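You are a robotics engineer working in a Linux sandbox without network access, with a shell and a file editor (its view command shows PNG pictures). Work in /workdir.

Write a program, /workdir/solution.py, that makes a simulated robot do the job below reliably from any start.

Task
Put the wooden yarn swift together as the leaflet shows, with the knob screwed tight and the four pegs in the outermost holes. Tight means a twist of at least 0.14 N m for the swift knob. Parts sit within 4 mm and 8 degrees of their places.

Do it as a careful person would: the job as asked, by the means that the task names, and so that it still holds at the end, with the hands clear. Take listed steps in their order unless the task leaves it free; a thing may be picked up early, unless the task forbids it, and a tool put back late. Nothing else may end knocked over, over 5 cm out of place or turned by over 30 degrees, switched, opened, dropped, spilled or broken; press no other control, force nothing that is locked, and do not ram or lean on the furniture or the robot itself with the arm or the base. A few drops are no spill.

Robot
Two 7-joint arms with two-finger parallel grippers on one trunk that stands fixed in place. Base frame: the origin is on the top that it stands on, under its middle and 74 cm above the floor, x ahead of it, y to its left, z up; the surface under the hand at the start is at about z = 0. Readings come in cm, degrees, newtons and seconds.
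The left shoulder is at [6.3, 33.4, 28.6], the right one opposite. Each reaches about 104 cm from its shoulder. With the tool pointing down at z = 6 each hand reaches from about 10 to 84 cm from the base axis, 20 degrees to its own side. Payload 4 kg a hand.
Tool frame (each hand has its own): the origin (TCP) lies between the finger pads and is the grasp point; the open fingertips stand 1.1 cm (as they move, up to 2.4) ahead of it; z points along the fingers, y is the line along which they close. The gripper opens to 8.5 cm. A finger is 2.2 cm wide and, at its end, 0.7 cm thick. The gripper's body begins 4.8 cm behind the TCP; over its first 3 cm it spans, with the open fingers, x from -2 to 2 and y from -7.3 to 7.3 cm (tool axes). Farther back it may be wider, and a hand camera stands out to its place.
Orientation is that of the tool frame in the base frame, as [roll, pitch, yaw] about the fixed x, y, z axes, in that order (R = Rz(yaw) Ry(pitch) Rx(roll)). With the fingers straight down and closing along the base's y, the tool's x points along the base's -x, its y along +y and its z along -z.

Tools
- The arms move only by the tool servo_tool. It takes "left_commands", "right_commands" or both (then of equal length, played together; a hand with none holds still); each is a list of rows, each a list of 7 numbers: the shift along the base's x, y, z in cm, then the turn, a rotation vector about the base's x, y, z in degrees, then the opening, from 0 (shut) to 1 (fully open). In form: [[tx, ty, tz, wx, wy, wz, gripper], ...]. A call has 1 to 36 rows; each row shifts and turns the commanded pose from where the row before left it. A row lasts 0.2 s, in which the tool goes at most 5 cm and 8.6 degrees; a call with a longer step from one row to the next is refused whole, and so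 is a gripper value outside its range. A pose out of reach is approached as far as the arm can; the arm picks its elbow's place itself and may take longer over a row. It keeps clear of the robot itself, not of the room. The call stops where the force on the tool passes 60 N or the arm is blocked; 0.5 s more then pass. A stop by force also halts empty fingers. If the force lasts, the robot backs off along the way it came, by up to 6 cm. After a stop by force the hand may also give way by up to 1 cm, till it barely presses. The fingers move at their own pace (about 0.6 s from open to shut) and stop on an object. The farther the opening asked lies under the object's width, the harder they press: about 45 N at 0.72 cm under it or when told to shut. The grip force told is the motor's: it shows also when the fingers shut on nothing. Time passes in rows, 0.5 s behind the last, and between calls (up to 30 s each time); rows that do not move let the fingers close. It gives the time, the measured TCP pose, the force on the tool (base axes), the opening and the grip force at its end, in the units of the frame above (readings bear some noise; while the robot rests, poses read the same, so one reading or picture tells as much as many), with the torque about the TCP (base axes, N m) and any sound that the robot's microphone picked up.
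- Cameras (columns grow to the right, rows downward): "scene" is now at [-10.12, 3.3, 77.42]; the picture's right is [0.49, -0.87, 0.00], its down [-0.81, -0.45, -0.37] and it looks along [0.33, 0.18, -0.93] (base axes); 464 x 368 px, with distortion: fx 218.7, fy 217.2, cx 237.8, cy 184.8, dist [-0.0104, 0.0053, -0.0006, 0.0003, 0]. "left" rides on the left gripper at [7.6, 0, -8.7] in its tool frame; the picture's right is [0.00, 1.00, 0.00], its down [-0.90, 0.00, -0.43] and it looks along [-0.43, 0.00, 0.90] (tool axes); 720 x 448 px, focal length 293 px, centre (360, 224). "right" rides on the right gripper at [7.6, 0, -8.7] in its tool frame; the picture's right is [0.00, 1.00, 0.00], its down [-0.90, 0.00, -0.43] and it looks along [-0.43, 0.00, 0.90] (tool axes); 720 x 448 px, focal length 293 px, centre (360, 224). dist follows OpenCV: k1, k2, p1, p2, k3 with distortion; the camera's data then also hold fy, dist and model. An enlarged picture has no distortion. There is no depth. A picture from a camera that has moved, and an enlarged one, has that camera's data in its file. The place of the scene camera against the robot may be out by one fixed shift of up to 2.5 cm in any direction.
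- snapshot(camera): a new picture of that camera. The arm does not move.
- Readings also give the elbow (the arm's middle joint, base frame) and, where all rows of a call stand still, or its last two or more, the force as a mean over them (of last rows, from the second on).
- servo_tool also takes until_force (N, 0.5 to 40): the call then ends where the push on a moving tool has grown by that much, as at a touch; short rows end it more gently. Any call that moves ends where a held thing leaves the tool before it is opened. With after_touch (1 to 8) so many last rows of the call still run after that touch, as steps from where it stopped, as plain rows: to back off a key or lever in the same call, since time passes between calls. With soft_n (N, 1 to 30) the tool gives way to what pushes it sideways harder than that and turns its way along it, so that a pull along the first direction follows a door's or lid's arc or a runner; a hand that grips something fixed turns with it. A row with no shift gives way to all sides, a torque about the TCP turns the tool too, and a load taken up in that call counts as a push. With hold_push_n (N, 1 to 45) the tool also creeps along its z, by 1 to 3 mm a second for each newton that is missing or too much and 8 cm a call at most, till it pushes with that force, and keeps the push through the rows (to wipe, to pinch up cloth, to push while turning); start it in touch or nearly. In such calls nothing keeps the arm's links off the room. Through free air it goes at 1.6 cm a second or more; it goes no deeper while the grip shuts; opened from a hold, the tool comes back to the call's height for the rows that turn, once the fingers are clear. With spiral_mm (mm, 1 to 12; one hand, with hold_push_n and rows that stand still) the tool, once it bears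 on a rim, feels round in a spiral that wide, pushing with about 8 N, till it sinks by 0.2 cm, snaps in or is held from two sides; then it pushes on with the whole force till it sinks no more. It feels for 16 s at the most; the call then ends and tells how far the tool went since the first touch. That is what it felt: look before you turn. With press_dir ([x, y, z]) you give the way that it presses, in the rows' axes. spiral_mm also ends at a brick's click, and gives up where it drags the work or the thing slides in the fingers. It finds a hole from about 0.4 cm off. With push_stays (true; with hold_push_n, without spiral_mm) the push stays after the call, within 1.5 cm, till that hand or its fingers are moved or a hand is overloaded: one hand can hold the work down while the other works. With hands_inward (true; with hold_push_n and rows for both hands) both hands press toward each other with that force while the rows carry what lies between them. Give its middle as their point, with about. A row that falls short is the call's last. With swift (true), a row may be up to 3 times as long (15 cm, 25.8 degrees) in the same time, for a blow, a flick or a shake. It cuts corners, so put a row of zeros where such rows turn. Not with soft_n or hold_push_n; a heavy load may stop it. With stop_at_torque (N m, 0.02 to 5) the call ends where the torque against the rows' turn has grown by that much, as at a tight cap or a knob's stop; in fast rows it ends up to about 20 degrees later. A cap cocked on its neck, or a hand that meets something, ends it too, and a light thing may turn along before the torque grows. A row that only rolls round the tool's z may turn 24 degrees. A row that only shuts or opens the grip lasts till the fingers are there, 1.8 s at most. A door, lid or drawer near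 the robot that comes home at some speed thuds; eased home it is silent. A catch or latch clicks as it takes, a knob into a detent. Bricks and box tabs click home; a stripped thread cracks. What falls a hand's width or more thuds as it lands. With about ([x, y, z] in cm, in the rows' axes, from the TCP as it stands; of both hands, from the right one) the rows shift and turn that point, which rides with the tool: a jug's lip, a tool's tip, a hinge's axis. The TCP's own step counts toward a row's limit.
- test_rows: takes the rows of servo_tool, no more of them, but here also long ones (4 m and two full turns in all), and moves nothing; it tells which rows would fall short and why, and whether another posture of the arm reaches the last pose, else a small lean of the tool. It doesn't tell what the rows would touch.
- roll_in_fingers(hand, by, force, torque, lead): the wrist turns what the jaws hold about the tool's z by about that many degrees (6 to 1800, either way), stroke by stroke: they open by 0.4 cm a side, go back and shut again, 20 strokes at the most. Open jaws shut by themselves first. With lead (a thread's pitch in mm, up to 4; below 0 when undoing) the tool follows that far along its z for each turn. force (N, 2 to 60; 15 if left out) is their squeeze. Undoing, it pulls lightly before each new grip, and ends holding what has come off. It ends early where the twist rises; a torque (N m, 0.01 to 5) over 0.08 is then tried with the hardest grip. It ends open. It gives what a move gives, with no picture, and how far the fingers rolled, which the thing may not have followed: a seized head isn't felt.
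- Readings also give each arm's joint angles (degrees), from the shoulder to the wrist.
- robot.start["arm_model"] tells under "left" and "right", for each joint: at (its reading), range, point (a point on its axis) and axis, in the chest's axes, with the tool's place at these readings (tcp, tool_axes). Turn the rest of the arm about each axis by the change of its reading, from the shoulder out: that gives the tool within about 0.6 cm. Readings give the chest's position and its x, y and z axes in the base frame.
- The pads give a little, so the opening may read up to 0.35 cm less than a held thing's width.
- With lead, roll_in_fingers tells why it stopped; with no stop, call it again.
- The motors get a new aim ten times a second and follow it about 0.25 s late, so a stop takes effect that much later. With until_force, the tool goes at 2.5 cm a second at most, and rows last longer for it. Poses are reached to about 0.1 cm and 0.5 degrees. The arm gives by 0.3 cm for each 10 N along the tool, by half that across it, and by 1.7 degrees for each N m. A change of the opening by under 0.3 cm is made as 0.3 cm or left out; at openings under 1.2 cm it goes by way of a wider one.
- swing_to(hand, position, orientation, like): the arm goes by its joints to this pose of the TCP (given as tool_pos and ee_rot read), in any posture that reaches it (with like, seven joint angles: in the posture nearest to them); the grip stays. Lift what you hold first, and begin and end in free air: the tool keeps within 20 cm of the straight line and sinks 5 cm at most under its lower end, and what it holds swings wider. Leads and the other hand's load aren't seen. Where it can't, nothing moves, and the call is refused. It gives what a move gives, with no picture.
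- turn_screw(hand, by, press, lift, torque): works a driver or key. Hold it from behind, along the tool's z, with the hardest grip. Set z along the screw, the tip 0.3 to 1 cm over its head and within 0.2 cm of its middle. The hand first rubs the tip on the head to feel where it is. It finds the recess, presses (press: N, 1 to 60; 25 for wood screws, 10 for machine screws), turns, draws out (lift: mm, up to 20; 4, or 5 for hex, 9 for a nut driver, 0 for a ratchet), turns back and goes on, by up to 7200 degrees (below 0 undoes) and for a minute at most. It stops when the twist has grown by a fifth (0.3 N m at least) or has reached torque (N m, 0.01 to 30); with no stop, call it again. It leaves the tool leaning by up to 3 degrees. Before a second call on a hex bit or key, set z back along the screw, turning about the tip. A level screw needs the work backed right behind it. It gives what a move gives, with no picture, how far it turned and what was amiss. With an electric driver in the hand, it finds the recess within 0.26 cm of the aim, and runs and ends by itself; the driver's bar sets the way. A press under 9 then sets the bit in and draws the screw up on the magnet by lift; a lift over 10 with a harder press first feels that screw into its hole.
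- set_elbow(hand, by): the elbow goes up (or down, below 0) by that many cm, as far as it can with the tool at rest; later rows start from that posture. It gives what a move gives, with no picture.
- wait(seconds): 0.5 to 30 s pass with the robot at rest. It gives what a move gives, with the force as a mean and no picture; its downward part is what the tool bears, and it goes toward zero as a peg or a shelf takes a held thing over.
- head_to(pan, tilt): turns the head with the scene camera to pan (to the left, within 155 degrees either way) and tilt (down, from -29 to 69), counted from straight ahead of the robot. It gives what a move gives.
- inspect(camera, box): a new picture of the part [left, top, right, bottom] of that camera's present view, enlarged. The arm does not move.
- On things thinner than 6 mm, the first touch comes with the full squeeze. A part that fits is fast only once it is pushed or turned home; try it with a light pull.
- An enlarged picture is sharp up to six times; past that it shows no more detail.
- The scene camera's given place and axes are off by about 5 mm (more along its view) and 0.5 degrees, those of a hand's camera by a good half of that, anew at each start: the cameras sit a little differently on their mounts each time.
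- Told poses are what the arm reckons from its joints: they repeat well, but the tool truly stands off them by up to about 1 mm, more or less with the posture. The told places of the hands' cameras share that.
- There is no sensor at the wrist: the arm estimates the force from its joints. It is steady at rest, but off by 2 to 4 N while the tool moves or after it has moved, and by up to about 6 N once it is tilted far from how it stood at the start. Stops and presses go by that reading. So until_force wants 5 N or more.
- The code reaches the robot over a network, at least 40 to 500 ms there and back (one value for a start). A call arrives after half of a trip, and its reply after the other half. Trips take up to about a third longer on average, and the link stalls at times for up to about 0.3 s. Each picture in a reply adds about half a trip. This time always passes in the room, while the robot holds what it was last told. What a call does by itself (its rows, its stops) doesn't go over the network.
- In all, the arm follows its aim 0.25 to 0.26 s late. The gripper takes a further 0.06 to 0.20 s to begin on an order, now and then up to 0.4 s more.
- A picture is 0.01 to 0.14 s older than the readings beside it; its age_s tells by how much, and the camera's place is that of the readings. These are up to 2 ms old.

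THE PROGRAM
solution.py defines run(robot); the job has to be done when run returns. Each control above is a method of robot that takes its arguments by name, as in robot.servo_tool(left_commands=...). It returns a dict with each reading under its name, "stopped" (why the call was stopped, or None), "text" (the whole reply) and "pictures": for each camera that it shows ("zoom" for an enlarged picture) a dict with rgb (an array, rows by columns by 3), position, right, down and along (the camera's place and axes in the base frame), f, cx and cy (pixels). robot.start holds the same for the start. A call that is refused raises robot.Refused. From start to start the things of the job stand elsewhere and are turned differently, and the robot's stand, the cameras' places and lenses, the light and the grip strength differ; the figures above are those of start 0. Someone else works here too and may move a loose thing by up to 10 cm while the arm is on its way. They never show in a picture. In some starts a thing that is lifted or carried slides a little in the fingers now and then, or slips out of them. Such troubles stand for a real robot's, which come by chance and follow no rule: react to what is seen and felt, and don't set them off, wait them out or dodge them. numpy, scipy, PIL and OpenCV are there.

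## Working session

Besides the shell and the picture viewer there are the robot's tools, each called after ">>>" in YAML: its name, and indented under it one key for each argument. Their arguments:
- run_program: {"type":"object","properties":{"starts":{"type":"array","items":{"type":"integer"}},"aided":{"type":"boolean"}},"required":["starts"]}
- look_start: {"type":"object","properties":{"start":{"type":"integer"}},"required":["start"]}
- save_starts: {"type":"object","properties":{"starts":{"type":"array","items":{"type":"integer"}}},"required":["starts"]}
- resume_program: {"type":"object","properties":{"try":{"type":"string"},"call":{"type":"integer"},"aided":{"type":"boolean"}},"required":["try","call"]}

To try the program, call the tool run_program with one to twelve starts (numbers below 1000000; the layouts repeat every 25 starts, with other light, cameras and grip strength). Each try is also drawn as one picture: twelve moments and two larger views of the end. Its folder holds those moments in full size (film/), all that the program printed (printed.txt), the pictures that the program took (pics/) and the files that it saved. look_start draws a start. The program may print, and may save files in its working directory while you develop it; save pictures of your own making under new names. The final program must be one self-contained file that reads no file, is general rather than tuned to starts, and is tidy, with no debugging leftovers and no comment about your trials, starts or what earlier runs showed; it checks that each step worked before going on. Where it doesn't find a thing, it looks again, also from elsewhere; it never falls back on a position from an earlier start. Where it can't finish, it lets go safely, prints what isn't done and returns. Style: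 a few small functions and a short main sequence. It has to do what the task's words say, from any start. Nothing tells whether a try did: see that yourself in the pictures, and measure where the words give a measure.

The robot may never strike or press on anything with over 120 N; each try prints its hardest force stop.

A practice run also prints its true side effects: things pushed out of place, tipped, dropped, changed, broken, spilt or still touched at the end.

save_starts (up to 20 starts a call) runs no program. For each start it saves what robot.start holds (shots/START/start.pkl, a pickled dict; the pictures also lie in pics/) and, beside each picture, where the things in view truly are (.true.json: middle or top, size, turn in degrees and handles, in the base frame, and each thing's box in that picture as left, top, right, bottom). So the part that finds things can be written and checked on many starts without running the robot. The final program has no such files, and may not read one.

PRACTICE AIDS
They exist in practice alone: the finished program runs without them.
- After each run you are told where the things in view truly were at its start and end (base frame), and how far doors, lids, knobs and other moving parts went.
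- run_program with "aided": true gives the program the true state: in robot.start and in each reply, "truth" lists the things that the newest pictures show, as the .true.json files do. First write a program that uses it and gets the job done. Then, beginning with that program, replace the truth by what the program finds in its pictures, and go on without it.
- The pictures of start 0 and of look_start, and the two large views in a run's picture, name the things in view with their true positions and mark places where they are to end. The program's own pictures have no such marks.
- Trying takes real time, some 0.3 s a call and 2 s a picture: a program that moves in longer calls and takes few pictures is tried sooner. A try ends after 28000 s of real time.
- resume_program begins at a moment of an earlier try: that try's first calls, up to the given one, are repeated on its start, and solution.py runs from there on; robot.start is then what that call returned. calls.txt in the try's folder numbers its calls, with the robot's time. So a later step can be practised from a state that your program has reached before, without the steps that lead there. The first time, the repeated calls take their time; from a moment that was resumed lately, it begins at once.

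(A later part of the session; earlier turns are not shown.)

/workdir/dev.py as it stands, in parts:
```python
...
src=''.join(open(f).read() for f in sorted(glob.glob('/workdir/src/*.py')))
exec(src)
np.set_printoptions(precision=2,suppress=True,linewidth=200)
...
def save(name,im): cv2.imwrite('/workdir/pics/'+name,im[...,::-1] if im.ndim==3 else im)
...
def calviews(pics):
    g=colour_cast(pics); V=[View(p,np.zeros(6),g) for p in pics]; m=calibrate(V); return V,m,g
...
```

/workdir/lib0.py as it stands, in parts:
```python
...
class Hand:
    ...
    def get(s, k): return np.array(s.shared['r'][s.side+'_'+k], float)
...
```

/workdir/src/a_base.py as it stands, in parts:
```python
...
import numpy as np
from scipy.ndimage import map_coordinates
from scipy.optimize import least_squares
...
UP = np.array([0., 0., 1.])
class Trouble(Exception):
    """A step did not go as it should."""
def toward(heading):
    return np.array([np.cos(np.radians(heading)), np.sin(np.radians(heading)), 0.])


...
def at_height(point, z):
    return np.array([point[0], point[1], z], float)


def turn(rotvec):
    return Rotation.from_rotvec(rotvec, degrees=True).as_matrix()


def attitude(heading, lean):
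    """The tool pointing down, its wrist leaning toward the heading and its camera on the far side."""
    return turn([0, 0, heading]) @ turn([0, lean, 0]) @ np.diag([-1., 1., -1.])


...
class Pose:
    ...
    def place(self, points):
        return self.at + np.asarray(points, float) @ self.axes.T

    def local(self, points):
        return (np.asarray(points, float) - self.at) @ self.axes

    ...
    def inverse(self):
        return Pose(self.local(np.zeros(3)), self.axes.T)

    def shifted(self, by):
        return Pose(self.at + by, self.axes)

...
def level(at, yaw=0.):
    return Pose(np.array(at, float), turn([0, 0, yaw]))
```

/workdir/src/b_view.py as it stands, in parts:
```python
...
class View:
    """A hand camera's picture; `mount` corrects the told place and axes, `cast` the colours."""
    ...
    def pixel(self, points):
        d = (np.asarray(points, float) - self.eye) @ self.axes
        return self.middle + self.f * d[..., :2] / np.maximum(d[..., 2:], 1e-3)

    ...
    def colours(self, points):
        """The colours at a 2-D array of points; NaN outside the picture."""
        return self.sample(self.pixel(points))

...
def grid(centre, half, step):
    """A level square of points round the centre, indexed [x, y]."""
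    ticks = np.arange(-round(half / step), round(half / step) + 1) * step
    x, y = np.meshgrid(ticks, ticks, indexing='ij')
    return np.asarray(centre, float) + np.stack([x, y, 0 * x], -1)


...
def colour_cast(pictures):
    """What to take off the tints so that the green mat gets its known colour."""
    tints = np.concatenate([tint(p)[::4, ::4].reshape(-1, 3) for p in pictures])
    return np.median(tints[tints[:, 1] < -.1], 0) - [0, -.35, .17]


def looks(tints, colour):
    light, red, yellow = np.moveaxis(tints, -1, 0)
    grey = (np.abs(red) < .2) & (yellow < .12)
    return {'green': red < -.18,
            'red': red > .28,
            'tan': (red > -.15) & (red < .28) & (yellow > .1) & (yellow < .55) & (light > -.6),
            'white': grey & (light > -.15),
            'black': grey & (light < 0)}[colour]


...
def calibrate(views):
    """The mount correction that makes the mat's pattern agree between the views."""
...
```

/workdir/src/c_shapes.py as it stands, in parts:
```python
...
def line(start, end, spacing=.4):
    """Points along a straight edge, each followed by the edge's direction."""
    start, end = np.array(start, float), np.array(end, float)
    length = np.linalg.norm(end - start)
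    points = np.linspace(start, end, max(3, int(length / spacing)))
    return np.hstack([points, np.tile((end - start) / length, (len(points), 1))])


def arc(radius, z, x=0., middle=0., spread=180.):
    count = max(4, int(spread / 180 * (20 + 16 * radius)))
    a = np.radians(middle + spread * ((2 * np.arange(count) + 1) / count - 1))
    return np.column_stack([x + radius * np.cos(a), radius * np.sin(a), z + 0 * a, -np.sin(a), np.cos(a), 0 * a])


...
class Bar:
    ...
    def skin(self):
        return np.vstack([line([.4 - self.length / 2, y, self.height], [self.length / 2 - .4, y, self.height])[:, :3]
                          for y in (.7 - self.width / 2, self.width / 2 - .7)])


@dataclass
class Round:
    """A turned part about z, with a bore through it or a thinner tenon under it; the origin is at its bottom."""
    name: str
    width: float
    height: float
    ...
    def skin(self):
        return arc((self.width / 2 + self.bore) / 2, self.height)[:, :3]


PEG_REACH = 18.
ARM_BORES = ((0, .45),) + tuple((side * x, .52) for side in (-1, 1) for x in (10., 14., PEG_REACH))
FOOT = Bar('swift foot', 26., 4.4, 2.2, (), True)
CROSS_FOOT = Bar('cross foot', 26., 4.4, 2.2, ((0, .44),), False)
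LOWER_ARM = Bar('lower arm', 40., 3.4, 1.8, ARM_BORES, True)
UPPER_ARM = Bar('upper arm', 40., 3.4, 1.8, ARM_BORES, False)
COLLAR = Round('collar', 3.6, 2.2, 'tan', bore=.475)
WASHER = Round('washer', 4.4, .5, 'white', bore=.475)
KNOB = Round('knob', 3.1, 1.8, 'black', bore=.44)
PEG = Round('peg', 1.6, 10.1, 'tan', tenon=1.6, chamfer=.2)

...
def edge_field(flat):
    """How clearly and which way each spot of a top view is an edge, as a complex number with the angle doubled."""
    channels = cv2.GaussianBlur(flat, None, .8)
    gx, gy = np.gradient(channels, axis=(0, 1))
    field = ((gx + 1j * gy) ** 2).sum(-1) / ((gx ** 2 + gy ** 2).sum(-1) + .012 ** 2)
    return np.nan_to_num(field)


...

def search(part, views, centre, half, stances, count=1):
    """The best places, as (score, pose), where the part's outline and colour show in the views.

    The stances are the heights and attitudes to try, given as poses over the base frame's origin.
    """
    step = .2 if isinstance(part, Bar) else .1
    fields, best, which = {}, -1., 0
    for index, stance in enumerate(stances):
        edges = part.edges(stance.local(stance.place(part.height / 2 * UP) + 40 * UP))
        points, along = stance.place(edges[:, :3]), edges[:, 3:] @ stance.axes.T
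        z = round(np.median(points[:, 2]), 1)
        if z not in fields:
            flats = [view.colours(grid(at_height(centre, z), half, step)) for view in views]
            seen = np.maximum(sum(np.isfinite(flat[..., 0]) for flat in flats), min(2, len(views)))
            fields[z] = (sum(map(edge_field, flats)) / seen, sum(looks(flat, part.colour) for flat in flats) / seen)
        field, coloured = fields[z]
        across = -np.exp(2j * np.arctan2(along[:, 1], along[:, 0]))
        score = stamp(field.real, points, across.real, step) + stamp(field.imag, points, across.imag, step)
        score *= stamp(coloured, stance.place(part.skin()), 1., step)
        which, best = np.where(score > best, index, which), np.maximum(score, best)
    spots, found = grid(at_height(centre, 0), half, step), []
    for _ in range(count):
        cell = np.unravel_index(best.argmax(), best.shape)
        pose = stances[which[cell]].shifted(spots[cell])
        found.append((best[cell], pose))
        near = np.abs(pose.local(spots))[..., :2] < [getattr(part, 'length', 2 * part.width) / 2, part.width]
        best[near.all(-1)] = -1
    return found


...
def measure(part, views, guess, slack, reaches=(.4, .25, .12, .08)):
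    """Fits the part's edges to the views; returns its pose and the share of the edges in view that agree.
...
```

```bash
cd /workdir; cat > src/d_hand.py <<'EOF'

# ---------------------------------------------------------------- the hands

def tool(at, heading, lean):
    return Pose(np.array(at, float), attitude(heading, lean))


TRAVEL_HEIGHT = 19.
SHOULDER = {'left': np.array([6., 33.4, 28.6]), 'right': np.array([6., -33.4, 28.6])}
POSTURE = {'left': [-60, 35, -55, 105, 35, 75, 150], 'right': [10, 35, -50, 105, 25, 70, 140]}
UNFOLD = {'left': tool([30, 42, 36], 25, 15), 'right': tool([26, -25, 34], 30, 15)}
REST = {'left': tool([28, 56, 22], 25, 22), 'right': tool([27, -26, 22], 25, 20)}
LOOKOUTS = {'left': [tool([26, 50, 24], 20, 22), tool([29, 40, 18], 55, 22),
                     tool([27, 20, 22], -10, 22), tool([27, 16, 15], -45, 25)],
            'right': [tool([22, -12, 25], 45, 20), tool([27, -3, 24], -10, 15),
                      tool([27, 7, 24], 90, 10), tool([27, 13, 15], 30, 25)]}


class Hand:
    """One arm with its gripper and camera; `pose` is the commanded pose, from which the rows count."""

    def __init__(self, robot, side):
        self.robot, self.side, self.reply = robot, side, robot.start
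        self.pose, self.opening = self.measured(), 8.5
        self.mount, self.cast = np.zeros(6), np.zeros(3)

    def reading(self, name):
        return np.array(self.reply[f'{self.side}_{name}'], float)

    def measured(self):
        return Pose(self.reading('tool_pos'), Rotation.from_euler('xyz', self.reading('ee_rot'), degrees=True).as_matrix())

    def rows(self, path, step, swivel):
        rows = []
        for start, end in zip([self.pose, *path], path):
            shift, spin = end.at - start.at, Rotation.from_matrix(end.axes @ start.axes.T).as_rotvec(degrees=True)
            count = int(np.ceil(max(np.linalg.norm(shift) / step, np.linalg.norm(spin) / swivel, 1e-6)))
            rows += [[*map(float, shift / count), *map(float, spin / count), self.opening / 8.5]] * count
        return rows

    def reaches(self, *path):
        reply = self.robot.test_rows(**{self.side + '_commands': self.rows(path, 99, 99)})
        if 'short' in reply['text']: note('   unreachable', path[-1].at, reply['text'][:200])  # DEV
        return 'short' not in reply['text']

    def move(self, *path, step=4., touch=None):
        """Goes through the poses; with `touch` it stops at that force and tells whether it did."""
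        rows = self.rows(path, step, 8.)
        for first in range(0, len(rows), 36):
            self.reply = self.robot.servo_tool(**{self.side + '_commands': rows[first:first + 36]},
                                               **({'until_force': touch} if touch else {}))
            trail(self)  # DEV
            short = any('out of reach' in key for key in self.reply)
            if short or self.reply['stopped']:
                self.pose = self.measured()
                if touch and 'as much as was asked' in (self.reply['stopped'] or ''):
                    return True
                raise Trouble(f'{self.side} hand: ' + (self.reply['stopped'] or 'out of reach'))
        self.pose = path[-1]
        return False

    def route(self, goal, height=TRAVEL_HEIGHT):
        """The way up, across and down to a pose."""
        return [Pose(at_height(p.at, max(p.at[2], height)), p.axes) for p in (self.pose, goal)] + [goal]

    def travel(self, goal, height=TRAVEL_HEIGHT):
        self.move(*self.route(goal, height))

    def swing(self, goal):
        """Goes to a pose in the arm's most comfortable posture."""
        angles = Rotation.from_matrix(goal.axes).as_euler('xyz', degrees=True)
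        self.reply = self.robot.swing_to(hand=self.side, position=goal.at.tolist(), orientation=angles.tolist(),
                                         like=POSTURE[self.side])
        trail(self, 'swing')  # DEV
        self.pose = self.measured()

    def grip(self, opening):
        self.opening = float(np.clip(opening, 0, 8.5))
        self.move(self.pose)
        return float(self.reading('width'))

    def look(self, at=None, times=3):
        """A picture, enlarged round a point if one is given."""
        if at is None:
            return View(watch(self.robot.snapshot(camera=self.side))['pictures'][self.side], self.mount, self.cast)
        d = self.pose.local(at) - [7.6, 0, -8.7]
        aim = 293 * np.array([d[1], d @ [-.9, 0, -.43]]) / (d @ [-.43, 0, .9]) + [360, 224]
        half = np.array([360, 224]) / times
        aim = np.clip(aim, half, [720, 448] - half)
        box = [int(v) for v in (*(aim - half), *(aim + half))]
        return View(watch(self.robot.inspect(camera=self.side, box=box))['pictures']['zoom'], self.mount, self.cast)

    def survey(self):
        """Looks from all lookouts and checks the camera's colours and mount against the mat."""
        pictures = []
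        for pose in LOOKOUTS[self.side]:
            self.move(pose)
            pictures.append(self.look().picture)
        self.cast = colour_cast(pictures)
        views = [View(picture, self.mount, self.cast) for picture in pictures]
        self.mount = calibrate(views)
        note(self.side, 'mount', self.mount, calibrate.debug)  # DEV
        return views

    def rest(self):
        self.travel(REST[self.side])
        self.swing(REST[self.side])

EOF
cat > src/e_plan.py <<'EOF'

# ---------------------------------------------------------------- room to move

CARRY_HEIGHT = 12.
POSTS = (([6., 33.4], 5.), ([6., -33.4], 5.), ([0., 0.], 5.), ([4., 0.], 4.5))
FLOOR = grid([25, 25, 0], 55, .5)


def leaflet_footprint(views):
    """The cells of FLOOR that lie under or behind the leaflet."""
    paper = np.zeros(FLOOR.shape[:2], np.uint8)
    for view in views:
        fine = np.uint8(looks(view.colours(grid([25, 25, 0], 55, .125)), 'white'))
        fine = cv2.morphologyEx(fine, cv2.MORPH_CLOSE, np.ones((5, 5)))
        paper |= cv2.morphologyEx(fine, cv2.MORPH_OPEN, np.ones((17, 17)))[::4, ::4]
    paper[FLOOR[..., 0] < 26] = 0
    return np.maximum.accumulate(paper, 0) > 0


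def room(footprint, points):
    """How far points are from the robot's own posts and from the leaflet, whose face slopes back."""
    cells = (points[..., :2] - points[..., 2:] * [.33, 0] - FLOOR[0, 0, :2]) / .5
    gaps = [map_coordinates(distance_transform_edt(~footprint) * .5, np.moveaxis(cells, -1, 0), order=1, mode='nearest')]
    return np.min(gaps + [np.linalg.norm(points[..., :2] - at, axis=-1) - radius for at, radius in POSTS], 0)


def plan_carry(bar, start, goal, footprint):
    """Level poses that take a bar in the left hand from start to goal, clear of the posts and the leaflet."""
    axes = [np.arange(6., 42, 1.5), np.arange(0., 72, 1.5), np.arange(-120., 121, 6)]
    nodes = np.stack(np.meshgrid(*axes, indexing='ij'), -1)
    heading = np.moveaxis(np.array([np.cos(np.radians(nodes[..., 2])), np.sin(np.radians(nodes[..., 2])), 0 * nodes[..., 2]]), 0, -1)
    middle = nodes * [1, 1, 0] + CARRY_HEIGHT * UP
    spine = middle + np.multiply.outer(np.linspace(-1, 1, 15) * (bar.length / 2 - 1), heading)
    wrist = middle + 16.3 * heading + 31.6 * UP - SHOULDER['left']
    twist = nodes[..., 2] - np.degrees(np.arctan2(wrist[..., 1], wrist[..., 0]))
    spare = np.min([room(footprint, spine).min(0) - bar.width / 2 - .3,
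                    np.linalg.norm(wrist, axis=-1) - 25, (twist + 45) / 5], 0)
    toll = np.maximum(0, 5 - spare) ** 2 / 3 + 300 * (spare < .5)
    first, last = (tuple(np.abs(axis - v).argmin() for axis, v in zip(axes, [*p.at[:2], p.yaw])) for p in (start, goal))
    steps = np.stack(np.meshgrid(*[[-1, 0, 1]] * 3, indexing='ij'), -1)
    cost = np.full(toll.shape, 1e9)
    cost[last] = 0
    for _ in range(150):
        cost = np.minimum(cost, toll + grey_erosion(cost, structure=-np.linalg.norm(steps, axis=-1), mode='nearest'))
    cells = [first]
    while cells[-1] != last:
        options = np.clip(cells[-1] + steps.reshape(-1, 3), 0, np.array(cost.shape) - 1)
        cells.append(tuple(min(options, key=lambda c: cost[tuple(c)] + np.linalg.norm(c - cells[-1]) * .99)))
    note('   carry spare %.1f' % min(spare[c] for c in cells), [nodes[c].tolist() for c in cells[::4]])  # DEV
    way = np.array([[*start.at[:2], start.yaw]] + [nodes[c] for c in cells[1:-1]] + [[*goal.at[:2], goal.yaw]])
    way[1:-1] = (way[:-2] + way[1:-1] + way[2:]) / 3
    return [level([x, y, CARRY_HEIGHT], yaw) for x, y, yaw in way]

EOF
sed -i 's/^import heapq\n//; /^import heapq/d; s/from scipy.ndimage import map_coordinates/from scipy.ndimage import distance_transform_edt, grey_erosion, map_coordinates/' src/a_base.py
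cat > src/a_dev.py <<'EOF'

LOG = open('log.txt', 'w') if 'NOLOG' not in globals() else None  # DEV
np.set_printoptions(precision=2, suppress=True, linewidth=220)  # DEV
TRUTH = []  # DEV
def note(*a): print(*a, file=LOG, flush=True)  # DEV
def trail(h, tag=''): note('      .', h.side[0], tag, h.reply['clock'], h.reading('tool_pos'), 'q', np.rint(h.reading('joint angles')), 'F', h.reading('wrist_force'), 'w', h.reading('width'), h.reply['stopped'] or '', *[(k, v) for k, v in h.reply.items() if 'out of' in k or 'sound' in k or 'hear' in k])  # DEV
def watch(r): TRUTH[:] = r.get('truth') or []; return r  # DEV
def true(name, pose): ts = [t for t in TRUTH if name.split()[-1] in t['name']]; return '' if not ts else '| true %s yaw %s tilt %s z %s' % tuple(min(ts, key=lambda t: np.linalg.norm(pose.at[:2] - t['centre'][:2]))[k] for k in ('centre', 'yaw', 'tilt', 'foot_top_z'))  # DEV
def tell(tag, part, pose, *a): note(tag, part.name, pose.at, 'yaw %.1f tilt %.1f' % (pose.yaw, pose.tilt), *[np.round(v, 2) for v in a], true(part.name, pose))  # DEV
EOF
sed -i 's/^exec(src)/NOLOG=1; exec(src)/' dev.py
cat > t5.py <<'EOF'
from dev import *
import time
ims=[]
for n in (25,26,27,28,29,30,31,32):
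    d=survey(n); T=d['truth0']
    V,m,g=calviews([d['left',i][0] for i in range(4)])
    t=time.time(); fp=leaflet_footprint([V[0],V[2]])
    im=np.uint8(np.dstack([fp*120]*3)); im=cv2.resize(im,None,fx=2,fy=2)
    px=lambda p:(int((p[1]+30)*4),int((p[0]+30)*4))
    for at,r in POSTS: cv2.circle(im,px(at),int(r*4),(0,120,255),-1)
    if T:
        L=T['yarn swift leaflet'][0]; P=level(at_height(L['centre'],0),L['yaw']); cv2.polylines(im,[np.int32([px(P.place([a*21,b*9.65,0])) for a,b in ((1,1),(1,-1),(-1,-1),(-1,1))])],True,(255,0,0))
    for p in plan_carry(LOWER_ARM,level([20,53,0],-3),level([18,15.5,0],-90 if n%2 else 0),fp): cv2.line(im,px(p.place([-20,0,0])),px(p.place([20,0,0])),(255,255,0))
    print(time.time()-t); ims.append(im[80:380,60:])
save('m.png',np.vstack([np.hstack(ims[:4]),np.hstack(ims[4:])]))
EOF
python3 t5.py
```

```text
   carry spare 1.7 [[19.5, 52.5, -6.0], [21.0, 46.5, 0.0], [19.5, 40.5, -24.0], [22.5, 34.5, -42.0], [22.5, 28.5, -60.0], [22.5, 22.5, -72.0], [18.0, 16.5, -90.0]]
0.3544149398803711
   carry spare 1.7 [[19.5, 52.5, -6.0], [25.5, 48.0, 6.0], [31.5, 45.0, 6.0], [36.0, 39.0, 18.0], [31.5, 33.0, 24.0], [25.5, 27.0, 24.0], [19.5, 21.0, 18.0], [18.0, 15.0, 0.0]]
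0.32671046257019043
   carry spare 1.7 [[19.5, 52.5, -6.0], [22.5, 46.5, 0.0], [22.5, 40.5, -18.0], [22.5, 34.5, -42.0], [22.5, 28.5, -60.0], [22.5, 22.5, -72.0], [18.0, 16.5, -90.0]]
0.31867456436157227
   carry spare 0.6 [[19.5, 52.5, -6.0], [22.5, 54.0, 18.0], [28.5, 54.0, 36.0], [28.5, 48.0, 60.0], [25.5, 42.0, 60.0], [22.5, 36.0, 54.0], [21.0, 30.0, 42.0], [18.0, 24.0, 18.0], [18.0, 18.0, 0.0]]
0.3179600238800049
   carry spare 1.7 [[19.5, 52.5, -6.0], [21.0, 46.5, 0.0], [21.0, 40.5, -18.0], [22.5, 34.5, -42.0], [22.5, 28.5, -60.0], [22.5, 22.5, -72.0], [18.0, 16.5, -90.0]]
0.3223130702972412
   carry spare 1.7 [[19.5, 52.5, -6.0], [25.5, 48.0, 6.0], [31.5, 46.5, 6.0], [34.5, 40.5, 30.0], [31.5, 34.5, 30.0], [25.5, 28.5, 30.0], [19.5, 22.5, 18.0], [18.0, 16.5, 0.0]]
0.31920361518859863
   carry spare 1.7 [[19.5, 52.5, -6.0], [22.5, 46.5, 0.0], [22.5, 40.5, -18.0], [22.5, 34.5, -42.0], [22.5, 28.5, -60.0], [22.5, 22.5, -72.0], [18.0, 16.5, -90.0]]
0.30653905868530273
   carry spare 1.7 [[19.5, 52.5, -6.0], [25.5, 48.0, 6.0], [31.5, 45.0, 6.0], [36.0, 39.0, 18.0], [31.5, 33.0, 30.0], [25.5, 27.0, 30.0], [19.5, 21.0, 6.0], [18.0, 15.0, 0.0]]
0.3440372943878174
```

View /workdir/pics/m.png

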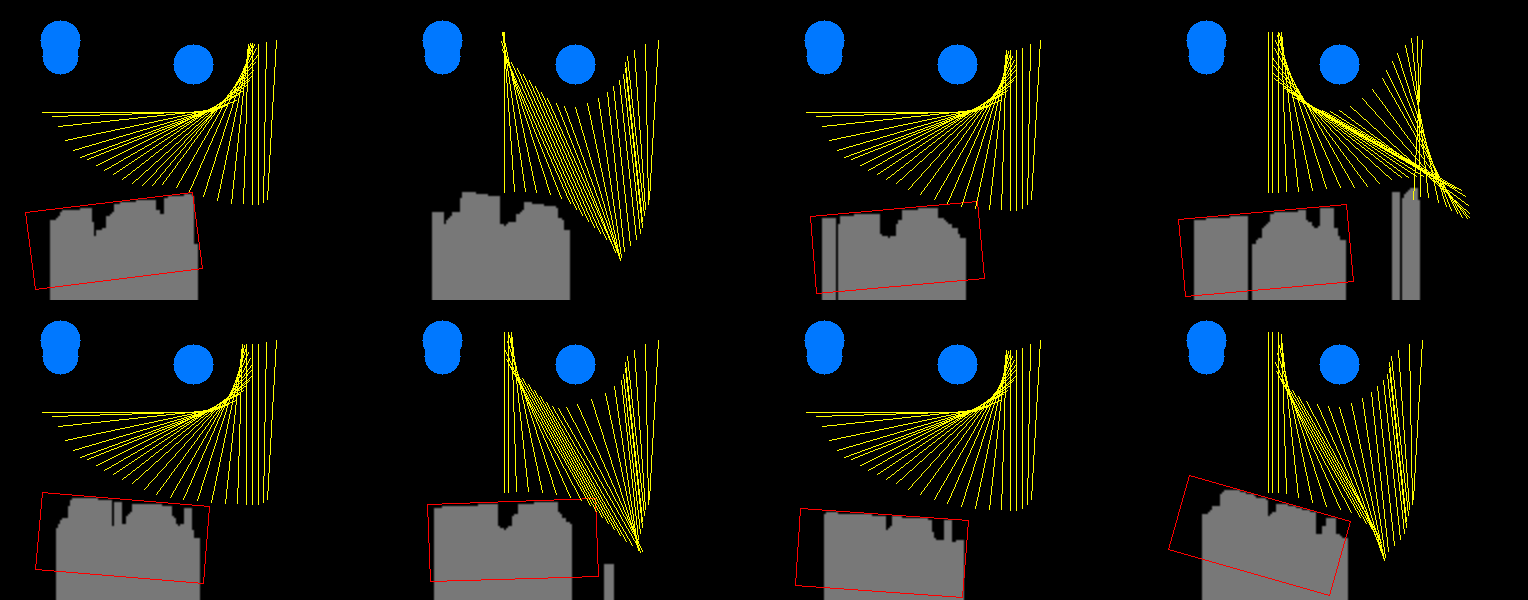

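```bash
cd /workdir; python3 - <<'EOF'
s=open('/workdir/src/c_shapes.py').read()
s=s.replace('''PEG_REACH = 18.
''','''class Leaflet:
    """The standing leaflet, seen by its front bottom edge; the origin is that edge's middle and x points into it."""
    name, colour = 'leaflet', 'white'
    length, width, height, slope = 19.3, 42., 0., .36

    def edges(self, eye):
        return line([0, -self.width / 2, 0], [0, self.width / 2, 0])

    def skin(self):
        return np.vstack([line([x, -self.width / 2, 0], [x, self.width / 2, 0])[:, :3] for x in (.5, 1.)])


LEAFLET = Leaflet()
PEG_REACH = 18.
''')
s=s.replace("step = .2 if isinstance(part, Bar) else .1","step = .1 if isinstance(part, Round) else .2")
open('/workdir/src/c_shapes.py','w').write(s)
s=open('/workdir/src/e_plan.py').read()
a=s.index('FLOOR = '); b=s.index('def plan_carry')
s=s[:a]+'''

def room(leaflet, points):
    """How far points are, sideways, from the robot's own posts and from the leaflet, whose face slopes back."""
    x, y, z = np.moveaxis(leaflet.local(points), -1, 0)
    before, beside = LEAFLET.slope * z - x, np.abs(y) - LEAFLET.width / 2 - 1
    gap = np.hypot(np.maximum(before, 0), np.maximum(beside, 0)) + np.minimum(np.maximum(before, beside), 0)
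    return np.min([gap] + [np.linalg.norm(points[..., :2] - at, axis=-1) - radius for at, radius in POSTS], 0)


'''+s[b:].replace('footprint','leaflet')
open('/workdir/src/e_plan.py','w').write(s)
EOF
sed -i 's/from scipy.ndimage import .*/from scipy.ndimage import grey_erosion/' src/a_base.py
cat > t5.py <<'EOF'
from dev import *
import time
for n in (25,27,28,29,30,31,32):
    d=survey(n); T=d['truth0']
    V,m,g=calviews([d['left',i][0] for i in range(4)]);W,m,g=calviews([d['right',i][0] for i in range(4)])
    L=T['yarn swift leaflet'][0]; P=level(at_height(L['centre'],0),L['yaw']+90); P=P.shifted(-9.65*P.axes[:,0])
    for vs in (V+W,[V[0],V[2],W[1],W[2]]):
        t=time.time(); sc,p=search(LEAFLET,vs,[40,15],34,[level([0,0,0],a) for a in np.arange(-40,40,1)])[0]
        print(n,round(sc,2),P.local(p.at),round(p.yaw-P.yaw,1),P.at,round(P.yaw),round(time.time()-t,1))
EOF
python3 t5.py
```

```text
25 0.65 [0.21 0.25 0.  ] 0.0 [40.62 12.32  0.  ] 7 1.2
25 0.68 [0.19 0.05 0.  ] 0.0 [40.62 12.32  0.  ] 7 1.1
27 0.6 [0.32 0.11 0.  ] 0.0 [42.29 17.46  0.  ] 5 1.2
27 0.6 [ 0.37 -1.7   0.  ] 0.0 [42.29 17.46  0.  ] 5 1.1
28 0.59 [ 0.2  -0.18  0.  ] 0.0 [42.99 14.16  0.  ] 5 1.2
28 0.65 [ 0.2  -0.18  0.  ] 0.0 [42.99 14.16  0.  ] 5 1.1
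29 0.62 [0.29 0.29 0.  ] 0.0 [39.89 16.54  0.  ] -5 1.2
29 0.62 [0.29 0.29 0.  ] -1.0 [39.89 16.54  0.  ] -5 1.1
30 0.59 [0.16 0.43 0.  ] 0.0 [40.46 17.36  0.  ] 2 1.2
30 0.61 [0.16 0.43 0.  ] 0.0 [40.46 17.36  0.  ] 2 1.1
31 0.54 [0.19 0.54 0.  ] 0.0 [43.57 15.07  0.  ] -4 1.2
31 0.57 [0.19 0.54 0.  ] 0.0 [43.57 15.07  0.  ] -4 1.1
32 0.66 [ 0.1  -0.45  0.  ] 0.0 [39.62 16.06  0.  ] -16 1.1
32 0.61 [ 0.1  -0.45  0.  ] 0.0 [39.62 16.06  0.  ] -16 1.1<string>:297: RuntimeWarning: invalid value encountered in divide
```

```bash
cd /workdir; python3 - <<'EOF'
s=open('/workdir/src/c_shapes.py').read()
s=s.replace("step = .1 if isinstance(part, Round) else .2","step = min(.1, part.width / 16) if isinstance(part, Round) else .2")
s=s.replace('''                          for y in (.7 - self.width / 2, self.width / 2 - .7)])
''','''                          for y in (.7 - self.width / 2, self.width / 2 - .7)])

    def mark(self):
        """The round feature at the bar's middle."""
        if not self.bores:
            return STUD
        return Round('bore', 2 * self.bores[0][1], self.height / (2 if self.notch_up else 1), 'any')
''')
s=s.replace('''        return arc((self.width / 2 + self.bore) / 2, self.height)[:, :3]
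''','''        return arc((self.width / 2 + self.bore) / 2, self.height)[:, :3]

    def mark(self):
        return self
''')
s=s.replace("PEG = Round(","STUD = Round('stud', .8, 7.8, 'any', tenon=6.5, chamfer=.1)\nPEG_HOLE = Round('peg hole', 1.04, 0., 'any')\nPEG = Round(")
s+='''
def refind(part, view, guess, slack, within=2.):
    """Measures a part that should be near the guess."""
    score, pose = search(part.mark(), [view], guess.at, within + 2.5, [Pose(guess.at[2] * UP, guess.axes)],
                         allowed=lambda spots: np.linalg.norm((spots - guess.at)[..., :2], axis=-1) < within)[0]
    pose, share = measure(part, [view], pose, slack, reaches=(.3, .15, .1, .06) if part.width > 2 else (.12, .08, .05))
    tell('   refind', part, pose, score, share, pose.at - guess.at)  # DEV
    overlay(view, part, pose)  # DEV
    if score < .4 or share < .3:
        raise Trouble(f'the {part.name} is not where it should be')
    return pose

'''
s=s.replace("def search(part, views, centre, half, stances, count=1):","def search(part, views, centre, half, stances, count=1, allowed=None):")
s=s.replace("""    for _ in range(count):
        cell""","""    if allowed:
        best[~allowed(spots)] = -1
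    for _ in range(count):
        cell""")
s=s.replace("((gx + 1j * gy) ** 2).sum(-1) / (","np.nan_to_num((gx + 1j * gy) ** 2).sum(-1) / (").replace("((gx ** 2 + gy ** 2).sum(-1) + .012 ** 2)\n    return np.nan_to_num(field)","(np.nan_to_num(gx ** 2 + gy ** 2).sum(-1) + .012 ** 2)\n    return field")
s=s.replace("    field = np.nan_to_num((gx","    return np.nan_to_num((gx").replace("\n    return field\n","\n")
open('/workdir/src/c_shapes.py','w').write(s)
s=open('/workdir/src/b_view.py').read()
s=s.replace("    return {'green'","    return {'any': np.isfinite(light),\n            'green'")
open('/workdir/src/b_view.py','w').write(s)
EOF
cat >> src/a_dev.py <<'EOF'
SHOTS = []  # DEV
def overlay(view, part, pose):  # DEV
    if LOG is None: return  # DEV
    if not SHOTS or SHOTS[-1][0] is not view: SHOTS.append((view, np.ascontiguousarray(view.picture['rgb'][..., ::-1])))  # DEV
    for p in view.pixel(pose.place(part.edges(pose.local(view.eye))[:, :3])):  # DEV
        if abs(p).max() < 3000: cv2.circle(SHOTS[-1][1], tuple(np.int32(np.rint(p * 16)).tolist()), 10, (255, 255, 0), -1, cv2.LINE_AA, 4)  # DEV
    cv2.imwrite('ov%03d.jpg' % len(SHOTS), SHOTS[-1][1]); note('      (ov%03d)' % len(SHOTS))  # DEV
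    if len(SHOTS) > 1: SHOTS[-2] = None  # DEV
EOF
cat > src/f_job.py <<'EOF'

# ---------------------------------------------------------------- the job

LYING = [.5, .5, .05, .1, .1, 2]
HELD = [.5, .05, .4, .3, 3, .3]
SEAT = {'cross foot': 0., 'collar': 2.2, 'washer': 4.4, 'lower arm': 4.9, 'upper arm': 4.9, 'knob': 6.7}
YAW = {'cross foot': 90., 'lower arm': 0., 'upper arm': 90.}


def grasp(part, pose, heading, lean):
    """The tool's pose for taking a part that rests upright."""
    ahead, above = {'swift foot': (0, 7.2), 'cross foot': (5, 2.85), 'collar': (.7, 2.75), 'washer': (.7, 2.05),
                    'knob': (lean / 45, 2.75), 'peg': (lean / 40, 8.5)}.get(part.name, (4.6, 2.85))
    return tool(pose.at + ahead * toward(heading) + above * UP, heading, lean)


class Bench:
    def __init__(self, robot):
        self.robot = robot
        self.left, self.right = Hand(robot, 'left'), Hand(robot, 'right')
        self.leaflet = self.foot = None

    def look_round(self):
        hands = self.left, self.right
        for hand in hands:
            hand.move(Pose(at_height(hand.pose.at, 39), hand.pose.axes))
        for hand in hands:
            hand.swing(UNFOLD[hand.side])
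        views = self.left.survey()
        self.left.rest()
        views += self.right.survey()
        score, self.leaflet = search(LEAFLET, views, [42, 15], 36, [level([0, 0, 0], a) for a in range(-45, 45)])[0]
        tell('found', LEAFLET, self.leaflet, score)  # DEV

    def find_foot(self, hand):
        hand.travel(tool([26, 14, 20], 0, 20))
        view = hand.look()
        score, pose = search(FOOT, [view], [18, 15], 30, [level([0, 0, 0], a) for a in range(-180, 0, 2)],
                             allowed=lambda spots: spots[..., 1] < 34)[0]
        self.foot, share = measure(FOOT, [view], pose, LYING)
        tell('found', FOOT, self.foot, score, share)  # DEV

    def take(self, hand, part, pose, heading, lean, span=None):
        """Grips a part; returns its pose in the tool's frame."""
        span = span or part.width
        hand.opening = span + 1.8
        hand.travel(grasp(part, pose, heading, lean).shifted(4.5 * UP))
        pose = refind(part, hand.look(), pose, LYING)
        if isinstance(part, Round):
            pose = Pose(pose.at, turn([0, 0, heading]))
        elif part is not FOOT:
            heading = pose.yaw
        goal = grasp(part, pose, heading, lean)
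        hand.move(goal.shifted(4 * UP))
        if hand.move(goal, step=.5, touch=10):
            raise Trouble(f'the fingers met something above the {part.name}')
        if abs(hand.grip(0) - span) > .5:
            raise Trouble(f'the fingers missed the {part.name}')
        return hand.pose.inverse() @ pose

    def place_foot(self):
        hand = self.right
        self.find_foot(hand)
        spot = level([18, 15.5, 0], -90)
        spot = spot.shifted([-np.clip(22 - room(self.leaflet, spot.at + 5 * UP + [8, 0, 0]) - 8, 0, 2), 0, 0])
        held = self.take(hand, FOOT, self.foot, 45, 0, span=STUD.width)
        hand.move(hand.pose.shifted(.8 * UP), spot.shifted(.8 * UP) @ held.inverse(), step=2)
        hand.move(spot.shifted(-.1 * UP) @ held.inverse(), step=.2, touch=6)
        hand.grip(4)
        self.foot = spot
        hand.rest()

    def sight_stud(self, hand):
        self.foot = refind(FOOT, hand.look(), self.foot, LYING)

    def thread_on(self, hand, part, held, yaw, aside):
        """Lowers a held part over the stud on to its seat."""
        for _ in range(3):
            above = level(self.foot.at + (STUD.height + 1) * UP, yaw)
            hand.move(above.shifted(aside + 1 * UP) @ held.inverse())
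            view = hand.look(above.at + aside / 2, 2.2)
            held = hand.pose.inverse() @ refind(part, view, hand.pose @ held, HELD)
            stud = refind(STUD, view, level(self.foot.at), [.3, .3, .02, .1, .1, .1], within=.8)
            self.foot = level(at_height(stud.at, 0), self.foot.yaw)
            at = lambda z: level(at_height(stud.at, z), yaw) @ held.inverse()
            hand.move(at(STUD.height + 1), at(STUD.height + .4))
            refind(part, hand.look(above.at, 3), hand.pose @ held, HELD)  # DEV
            if not hand.move(at(STUD.height - .6), step=.12, touch=6):
                hand.move(at(SEAT[part.name] + .3), step=.4, touch=8) or hand.move(at(SEAT[part.name] - .15), step=.15, touch=8)
            left = (hand.measured() @ held).at[2] - SEAT[part.name]
            note('   left %.2f' % left)  # DEV
            if left < .3:
                return
            hand.move(at(STUD.height + 2), step=1)
        raise Trouble(f'the {part.name} does not go on')

    def fit_bar(self, part):
        hand = self.left
        hand.travel(LOOKOUTS['left'][0])
        view = hand.look()
        found = search(part, [view], [20, 48], 30, [level([0, 0, .8], a) for a in range(-90, 90, 2)], count=2,
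                       allowed=lambda spots: np.linalg.norm(spots - self.foot.at, axis=-1) > 15)
        found = [measure(part, [view], pose, LYING)[0] for score, pose in found if score > .7 * found[0][0]]
        pose = min(found, key=lambda p: p.at[1])
        tell('found', part, pose, len(found))  # DEV
        held = self.take(hand, part, pose, pose.yaw, 22)
        yaw = self.foot.yaw + YAW[part.name]
        aside = 3.6 * toward(yaw + 90)
        way = plan_carry(part, hand.pose @ held, level(self.foot.at + aside, yaw), self.leaflet)
        hand.move(*(p @ held.inverse() for p in way))
        self.thread_on(hand, part, held, yaw, aside)
        hand.grip(part.width + 1.8)
        hand.rest()

    def find_small(self, part, z, count=1):
        hand, views = self.right, []
        for pose in LOOKOUTS['right'][:2]:
            hand.travel(pose)
            views.append(hand.look())
        found = search(part, views, [16, -15], 18, [level([0, 0, z])], count)
        note('found', part.name, [(round(s, 2), p.at) for s, p in found])  # DEV
        return [pose for score, pose in found if score > .6]

    def fit_ring(self, part, z):
        hand = self.right
        held = self.take(hand, part, self.find_small(part, z)[0], 45, 37)
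        aside = -3.2 * toward(45) * -1
        hand.travel(level(self.foot.at + aside + 12 * UP, 45) @ held.inverse(), 16)
        self.thread_on(hand, part, held, 45, aside)
        hand.grip(part.width + 1.8)
        hand.rest()


def run(robot):
    bench = Bench(robot)
    bench.look_round()
    bench.place_foot()
    bench.fit_bar(CROSS_FOOT)
    bench.fit_ring(COLLAR, 2.1)
    bench.fit_ring(WASHER, 2.9)
    bench.fit_bar(LOWER_ARM)
    bench.fit_bar(UPPER_ARM)
    import pickle; pickle.dump({k: (v.at, v.axes) for k, v in (('foot', bench.foot), ('leaflet', bench.leaflet))} | {h.side: (h.mount, h.cast) for h in (bench.left, bench.right)}, open('state.pkl', 'wb'))  # DEV
EOF
cat > build.sh <<'EOF'
#!/bin/bash
cd /workdir
if [ "$1" = final ]; then cat src/*.py | grep -v '# DEV$' | cat -s | python3 -c "
import sys,re
s=sys.stdin.read()
s=re.sub(r'\n\n(?=(def |class |@dataclass|# -----))','\n\n\n',s)
s=re.sub(r'watch\((self\.robot\.\w+\(.*?\))\)\[',r'\1[',s)
print(s.rstrip())" > solution.py
else cat src/*.py $1 > solution.py; fi
python3 -m py_compile solution.py
EOF
chmod +x build.sh; ./build.sh
```

```text
(no output)
```

>>> run_program:
  starts: [12]
  aided: true

```text
start 12: the program crashed; ended at 120 s after 63 calls; force stops 0; side effects: swift cross is still touched; picture: runs/011_start12/film.png
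truly, at the start (base frame, cm): swift foot middle [16.3, 14.7, 3.9], turned -92.0 degrees; cross foot middle [19.2, 44.0, 1.9], turned 2.0 degrees; swift arm middle [18.9, 51.0, 1.7], turned 2.0 degrees; swift arm middle [18.7, 57.6, 1.7], turned 2.0 degrees; wooden collar middle [10.3, -8.3, 3.2], turned -103.0 degrees; nylon washer middle [9.5, -16.3, 3.2], turned -103.0 degrees; yarn peg middle [22.5, -11.1, 5.6], turned -103.0 degrees; yarn peg middle [27.8, -12.3, 5.6], turned -103.0 degrees; yarn peg middle [20.7, -18.9, 5.6], turned -103.0 degrees; yarn peg middle [26.0, -20.1, 5.6], turned -103.0 degrees; swift knob middle [16.5, -10.2, 3.0], turned -103.0 degrees; yarn swift leaflet middle [52.7, 13.7, 13.3], turned -77.0 degrees; long parts board middle [19.0, 50.6, 0.4], turned -88.0 degrees; peg rack board middle [17.7, -14.1, 1.5], turned -103.0 degrees
truly, at the end (base frame, cm): swift foot middle [17.9, 15.4, 3.9], turned -90.0 degrees; cross foot middle [17.9, 15.4, 11.2], turned 0.0 degrees; swift arm middle [18.9, 51.0, 1.7], turned 2.0 degrees; swift arm middle [18.7, 57.6, 1.7], turned 2.0 degrees; wooden collar middle [10.3, -8.3, 3.2], turned -103.0 degrees; nylon washer middle [9.5, -16.3, 3.2], turned -103.0 degrees; yarn peg middle [22.5, -11.1, 5.6], turned -103.0 degrees; yarn peg middle [27.8, -12.3, 5.6], turned -103.0 degrees; yarn peg middle [20.7, -18.9, 5.6], turned -103.0 degrees; yarn peg middle [26.0, -20.1, 5.6], turned -103.0 degrees; swift knob middle [16.5, -10.2, 3.0], turned -103.0 degrees; peg rack board middle [17.7, -14.1, 1.5], turned -103.0 degrees; yarn swift leaflet middle [52.7, 13.7, 13.3], turned -77.0 degrees; yellow t-shirt middle [52.1, -42.2, -0.1], its own corners (two of the hem, then the upper outer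 ends) [[28.9, -25.9, 0.2], [28.9, -59.2, 0.2], [63.3, -60.4, -8.7], [63.6, -17.3, 0.3]], the middle of its top edge [72.4, -42.5, 0.2], 100% lying open; long parts board middle [19.0, 50.6, 0.4], turned -88.0 degrees
Traceback (most recent call last):
  File "solution.py", line 711, in run
    bench.fit_bar(CROSS_FOOT)
    ~~~~~~~~~~~~~^^^^^^^^^^^^
  File "solution.py", line 684, in fit_bar
    self.thread_on(hand, part, held, yaw, aside)
    ~~~~~~~~~~~~~~^^^^^^^^^^^^^^^^^^^^^^^^^^^^^^
  File "solution.py", line 668, in thread_on
    raise Trouble(f'the {part.name} does not go on')
<run_path>.Trouble: the cross foot does not go on
```

```bash
cd /workdir; cut -c1-230 runs/011_start12/log.txt | head -90
```

```text
      . l  1.4 [47.84 42.61 39.02] q [  14.   18.   40.   74.  -11.   93. -156.] F [ 0.2 -0.4 -1.2] w 8.51 
      . r  2.5 [37.29 -4.86 39.07] q [ 35.  15. -10.  74.   2.  91. 136.] F [ 2.6 -0.9 -0.3] w 8.51 
      . l swing 19.0 [29.98 41.99 35.97] q [-85.  18. -82.  94.  12.  98. 156.] F [ 1.2  0.1 -1.7] w 8.51 
      . r swing 24.5 [ 25.98 -25.03  34.01] q [ -40.   41. -113.  103.   26.  105.  132.] F [ 1.6  1.7 -2.2] w 8.51 
      . l  26.1 [25.97 50.   24.  ] q [-83.  32. -72. 106.  26.  88. 161.] F [ 0.1  0.9 -1.1] w 8.51 
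      . l  28.0 [28.98 40.03 18.01] q [-74.  30. -63. 117.  13.  66. 129.] F [ 1.6  0.5 -0.8] w 8.51 
      . l  30.7 [27.   20.04 21.96] q [-26.  34. -75. 111.  19.  79. 132.] F [ 1.1  0.5 -0.2] w 8.51 
      . l  32.7 [27.   15.99 15.01] q [ -2.  48. -70. 109.  34.  81. 141.] F [ 1.2  1.5 -1.4] w 8.51 
left mount [-0.04 -0.21 -0.43 -0.12  0.05 -0.09] (np.float64(0.01105595044426444), [86, 111, 96, 105, 93, 145])
      . l  36.7 [28.01 56.09 21.98] q [-82.  41. -69.  98.  32.  91. 160.] F [ 0.4 -0.7 -1.5] w 8.51 
      . l swing 37.6 [28.02 56.07 21.99] q [-82.  41. -69.  98.  32.  91. 160.] F [ 0.2  0.  -1.4] w 8.51 
      . r  39.3 [ 21.94 -11.9   24.99] q [ -1.  45. -91. 104.  29.  92. 127.] F [ 2.6  0.7 -2.9] w 8.51 
      . r  41.6 [26.99 -2.88 24.02] q [ -1.  38. -75.  98.  22.  74.  92.] F [ 2.6  1.1 -1.3] w 8.51 
      . r  45.2 [26.98  7.12 24.03] q [ 29.  55. -84.  79.  51. 101. 164.] F [ 2.2 -2.1 -0.5] w 8.51 
      . r  48.7 [27.   13.07 15.06] q [ 35.  67. -68.  60.  38.  97. 121.] F [ 2.4  1.3 -2.6] w 8.51 
right mount [-0.02 -0.03 -0.4  -0.06 -0.12 -0.04] (np.float64(0.014109109383817042), [97, 96, 138, 94, 123, 139])
found leaflet [43.4 11.8  0. ] yaw 13.0 tilt 0.0 0.55 | true [52.7, 13.7, 13.3] yaw -77.0 tilt 0 z [0.0, 26.5]
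      . r  53.6 [25.96 14.03 20.08] q [ 28.  56. -68.  71.  31.  84.  93.] F [ 1.3  1.2 -2.8] w 8.51 
found swift foot [16.2  14.76  0.01] yaw -91.9 tilt 0.0 0.95 0.7 | true [16.3, 14.7, 3.9] yaw -92.0 tilt 0 z [0.0, 7.8]
      . r  58.2 [16.07 14.84 11.71] q [ 43.  55. -67.  92.  54.  70. 104.] F [ 2.8  1.3 -0.8] w 2.64 
   refind swift foot [16.23 14.77  0.  ] yaw -91.9 tilt 0.0 0.97 0.86 [ 0.02  0.01 -0.01] | true [16.3, 14.7, 3.9] yaw -92.0 tilt 0 z [0.0, 7.8]
      (ov001)
      . r  59.3 [16.14 14.87 11.27] q [ 43.  56. -66.  92.  54.  69. 104.] F [ 2.6  0.9 -0.5] w 2.64 
      . r  61.5 [16.17 14.89  7.25] q [ 44.  59. -63.  94.  57.  65. 102.] F [ 1.9  1.1 -0.1] w 2.64 
      . r  62.9 [16.19 14.89  7.26] q [ 44.  59. -63.  94.  57.  65. 102.] F [ 3.1  1.4 -0.1] w 0.79 
      . r  63.9 [17.95 15.58  7.98] q [ 42.  60. -65.  92.  58.  68. 107.] F [ 1.7  0.  -1.9] w 0.79 
      . r  65.6 [17.96 15.61  7.24] q [ 43.  60. -64.  92.  58.  67. 106.] F [ 0.7  1.3 -0.9] w 0.79 
      . r  66.7 [17.97 15.59  7.14] q [ 43.  60. -64.  92.  58.  67. 106.] F [0.3 1.3 1.6] w 4.03 
      . r  70.4 [ 26.96 -25.92  22.07] q [-36.  47. -96. 115.  33.  90. 130.] F [ 1.9  1.7 -1.2] w 4.03 
      . r swing 71.2 [ 27.02 -25.95  21.95] q [-35.  47. -95. 115.  33.  90. 130.] F [ 2.3  1.8 -2.2] w 4.03 
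      . l  72.7 [25.87 49.92 24.05] q [-84.  34. -75. 106.  27.  89. 158.] F [ 1.1  1.  -1.2] w 8.51 
found cross foot [19.13 44.02  0.78] yaw 2.2 tilt 0.0 1 | true [19.2, 44.0, 1.9] yaw 2.0 tilt 180 z [0.8, 3.0]
      . l  76.5 [24.1  44.05  8.13] q [-63.  46. -62. 128.  45.  64. 145.] F [ 0.5 -0.3 -1. ] w 6.24 
   refind cross foot [19.12 44.09  0.78] yaw 2.1 tilt 0.0 0.96 0.92 [-0.01  0.07  0.  ] | true [19.2, 44.0, 1.9] yaw 2.0 tilt 180 z [0.8, 3.0]
      (ov002)
      . l  77.6 [24.08 44.19  7.68] q [-63.  47. -62. 128.  46.  63. 145.] F [ 0.9 -0.2 -0.6] w 6.24 
      . l  79.9 [24.07 44.18  3.61] q [-59.  52. -56. 129.  53.  59. 140.] F [ 1.   0.4 -0.8] w 6.24 
      . l  81.7 [24.08 44.19  3.64] q [-59.  52. -56. 130.  53.  59. 140.] F [ 0.5 -0.5 -0.7] w 4.39 
   carry spare 2.7 [[19.5, 43.5, 0.0], [25.5, 45.0, 6.0], [28.5, 39.0, 30.0], [27.0, 33.0, 30.0], [22.5, 27.0, 24.0], [19.5, 21.0, 6.0]]
      . l  87.5 [22.94 19.02 14.93] q [-23.  38. -71. 124.  22.  61. 118.] F [ 2.4  0.1 -2.1] w 4.39 
      . l  88.4 [22.95 19.06 12.64] q [-20.  40. -67. 125.  25.  57. 116.] F [ 0.7  0.2 -2.3] w 4.39 
   refind cross foot [17.98 19.19  9.81] yaw 0.0 tilt 0.0 0.9 1.0 [-0.02  0.09  0.01] | true [18.1, 19.1, 11.0] yaw 0.0 tilt 180 z [9.8, 12.1]
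      (ov003)
   refind stud [17.81 15.61  0.  ] yaw -0.0 tilt 0.0 0.96 0.88 [-0.19  0.11  0.  ] 
      (ov003)
      . l  89.8 [22.82 15.39 11.07] q [-11.  43. -64. 123.  26.  54. 111.] F [ 1.4  0.2 -2.8] w 4.39 
   refind cross foot [17.85 15.54  8.18] yaw 0.0 tilt 0.0 0.89 0.85 [ 0.04 -0.06 -0.02] | true [17.9, 15.5, 3.9] yaw -90.0 tilt 0 z [0.0, 7.8]
      (ov004)
      . l  92.5 [22.82 15.43 10.1 ] q [-10.  44. -62. 124.  27.  53. 110.] F [ 0.7 -0.6 -2.4] w 4.39 
      . l  94.6 [22.83 15.4   8.36] q [ -9.  46. -60. 124.  29.  50. 110.] F [ 0.9  0.6 -3.4] w 4.39 stopped in row 7 (left hand): the force on the tool changed by as much as was asked; the commanded pose now lies on the row's lin
   left 5.57
      . l  96.2 [22.84 15.51 12.69] q [-14.  41. -66. 123.  24.  56. 112.] F [ 2.5  0.2 -3.1] w 4.39 
      . l  97.1 [22.79 19.09 12.66] q [-21.  40. -68. 126.  25.  56. 116.] F [ 2.   0.2 -2.8] w 4.39 
   refind cross foot [17.89 19.2   9.85] yaw -0.0 tilt 0.1 0.86 0.88 [ 0.09 -0.    0.05] | true [17.9, 19.1, 11.2] yaw 0.0 tilt 177 z [9.3, 13.0]
      (ov005)
   refind stud [17.83 15.55  0.  ] yaw -0.0 tilt 0.0 0.95 0.88 [ 0.02 -0.05  0.  ] 
      (ov005)
      . l  98.5 [22.77 15.47 10.98] q [-12.  42. -64. 124.  26.  53. 111.] F [ 0.2 -0.4 -1.8] w 4.39 
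   refind cross foot [17.81 15.6   8.22] yaw -0.0 tilt 0.0 0.9 0.91 [-0.02  0.05  0.02] | true [17.9, 15.5, 3.9] yaw -90.0 tilt 0 z [0.0, 7.8]
      (ov006)
      . l  101.3 [22.8  15.45 10.04] q [-11.  43. -63. 124.  28.  52. 110.] F [ 0.5 -0.2 -2.4] w 4.39 
      . l  105.7 [22.78 15.51  3.66] q [ -4.  50. -53. 127.  37.  42. 105.] F [ 1.7 -0.6 -1.2] w 4.39 stopped in row 18 (left hand): the force on the tool changed by as much as was asked; the commanded pose now lies on the row's l
   left 0.83
      . l  108.2 [22.76 15.41 12.57] q [-13.  41. -67. 123.  25.  56. 111.] F [ 1.5  0.6 -4.6] w 4.39 
      . l  109.0 [22.72 19.04 12.54] q [-21.  40. -68. 126.  25.  56. 115.] F [ 0.  -1.  -2.4] w 4.39 
   refind cross foot [17.81 19.15  9.81] yaw -0.0 tilt 0.1 0.9 0.71 [-0.02 -0.01  0.01] | true [17.8, 19.0, 11.0] yaw 0.0 tilt 177 z [9.2, 12.9]
      (ov007)
   refind stud [17.82 15.51  0.  ] yaw -0.0 tilt 0.0 0.95 0.95 [-0.01 -0.04  0.  ] 
      (ov007)
      . l  110.4 [22.75 15.33 10.9 ] q [-12.  43. -64. 124.  27.  53. 110.] F [ 0.7  0.6 -2. ] w 4.39 
   refind cross foot [17.82 15.4   8.22] yaw -0.0 tilt 0.1 0.93 1.0 [-0.   -0.11  0.02] | true [17.9, 15.5, 3.9] yaw -90.0 tilt 0 z [0.0, 7.8]
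      (ov008)
      . l  113.1 [22.77 15.38  9.97] q [-11.  44. -63. 124.  28.  52. 109.] F [ 1.  -0.2 -1.8] w 4.39 
      . l  117.6 [22.76 15.41  3.63] q [ -4.  51. -53. 127.  37.  42. 105.] F [ 1.7 -0.3 -0.2] w 4.39 stopped in row 18 (left hand): the force on the tool changed by as much as was asked; the commanded pose now lies on the row's l
   left 0.81
      . l  120.0 [22.75 15.4  12.64] q [-13.  41. -67. 123.  25.  57. 111.] F [ 1.1 -0.1 -2.2] w 4.39 
```

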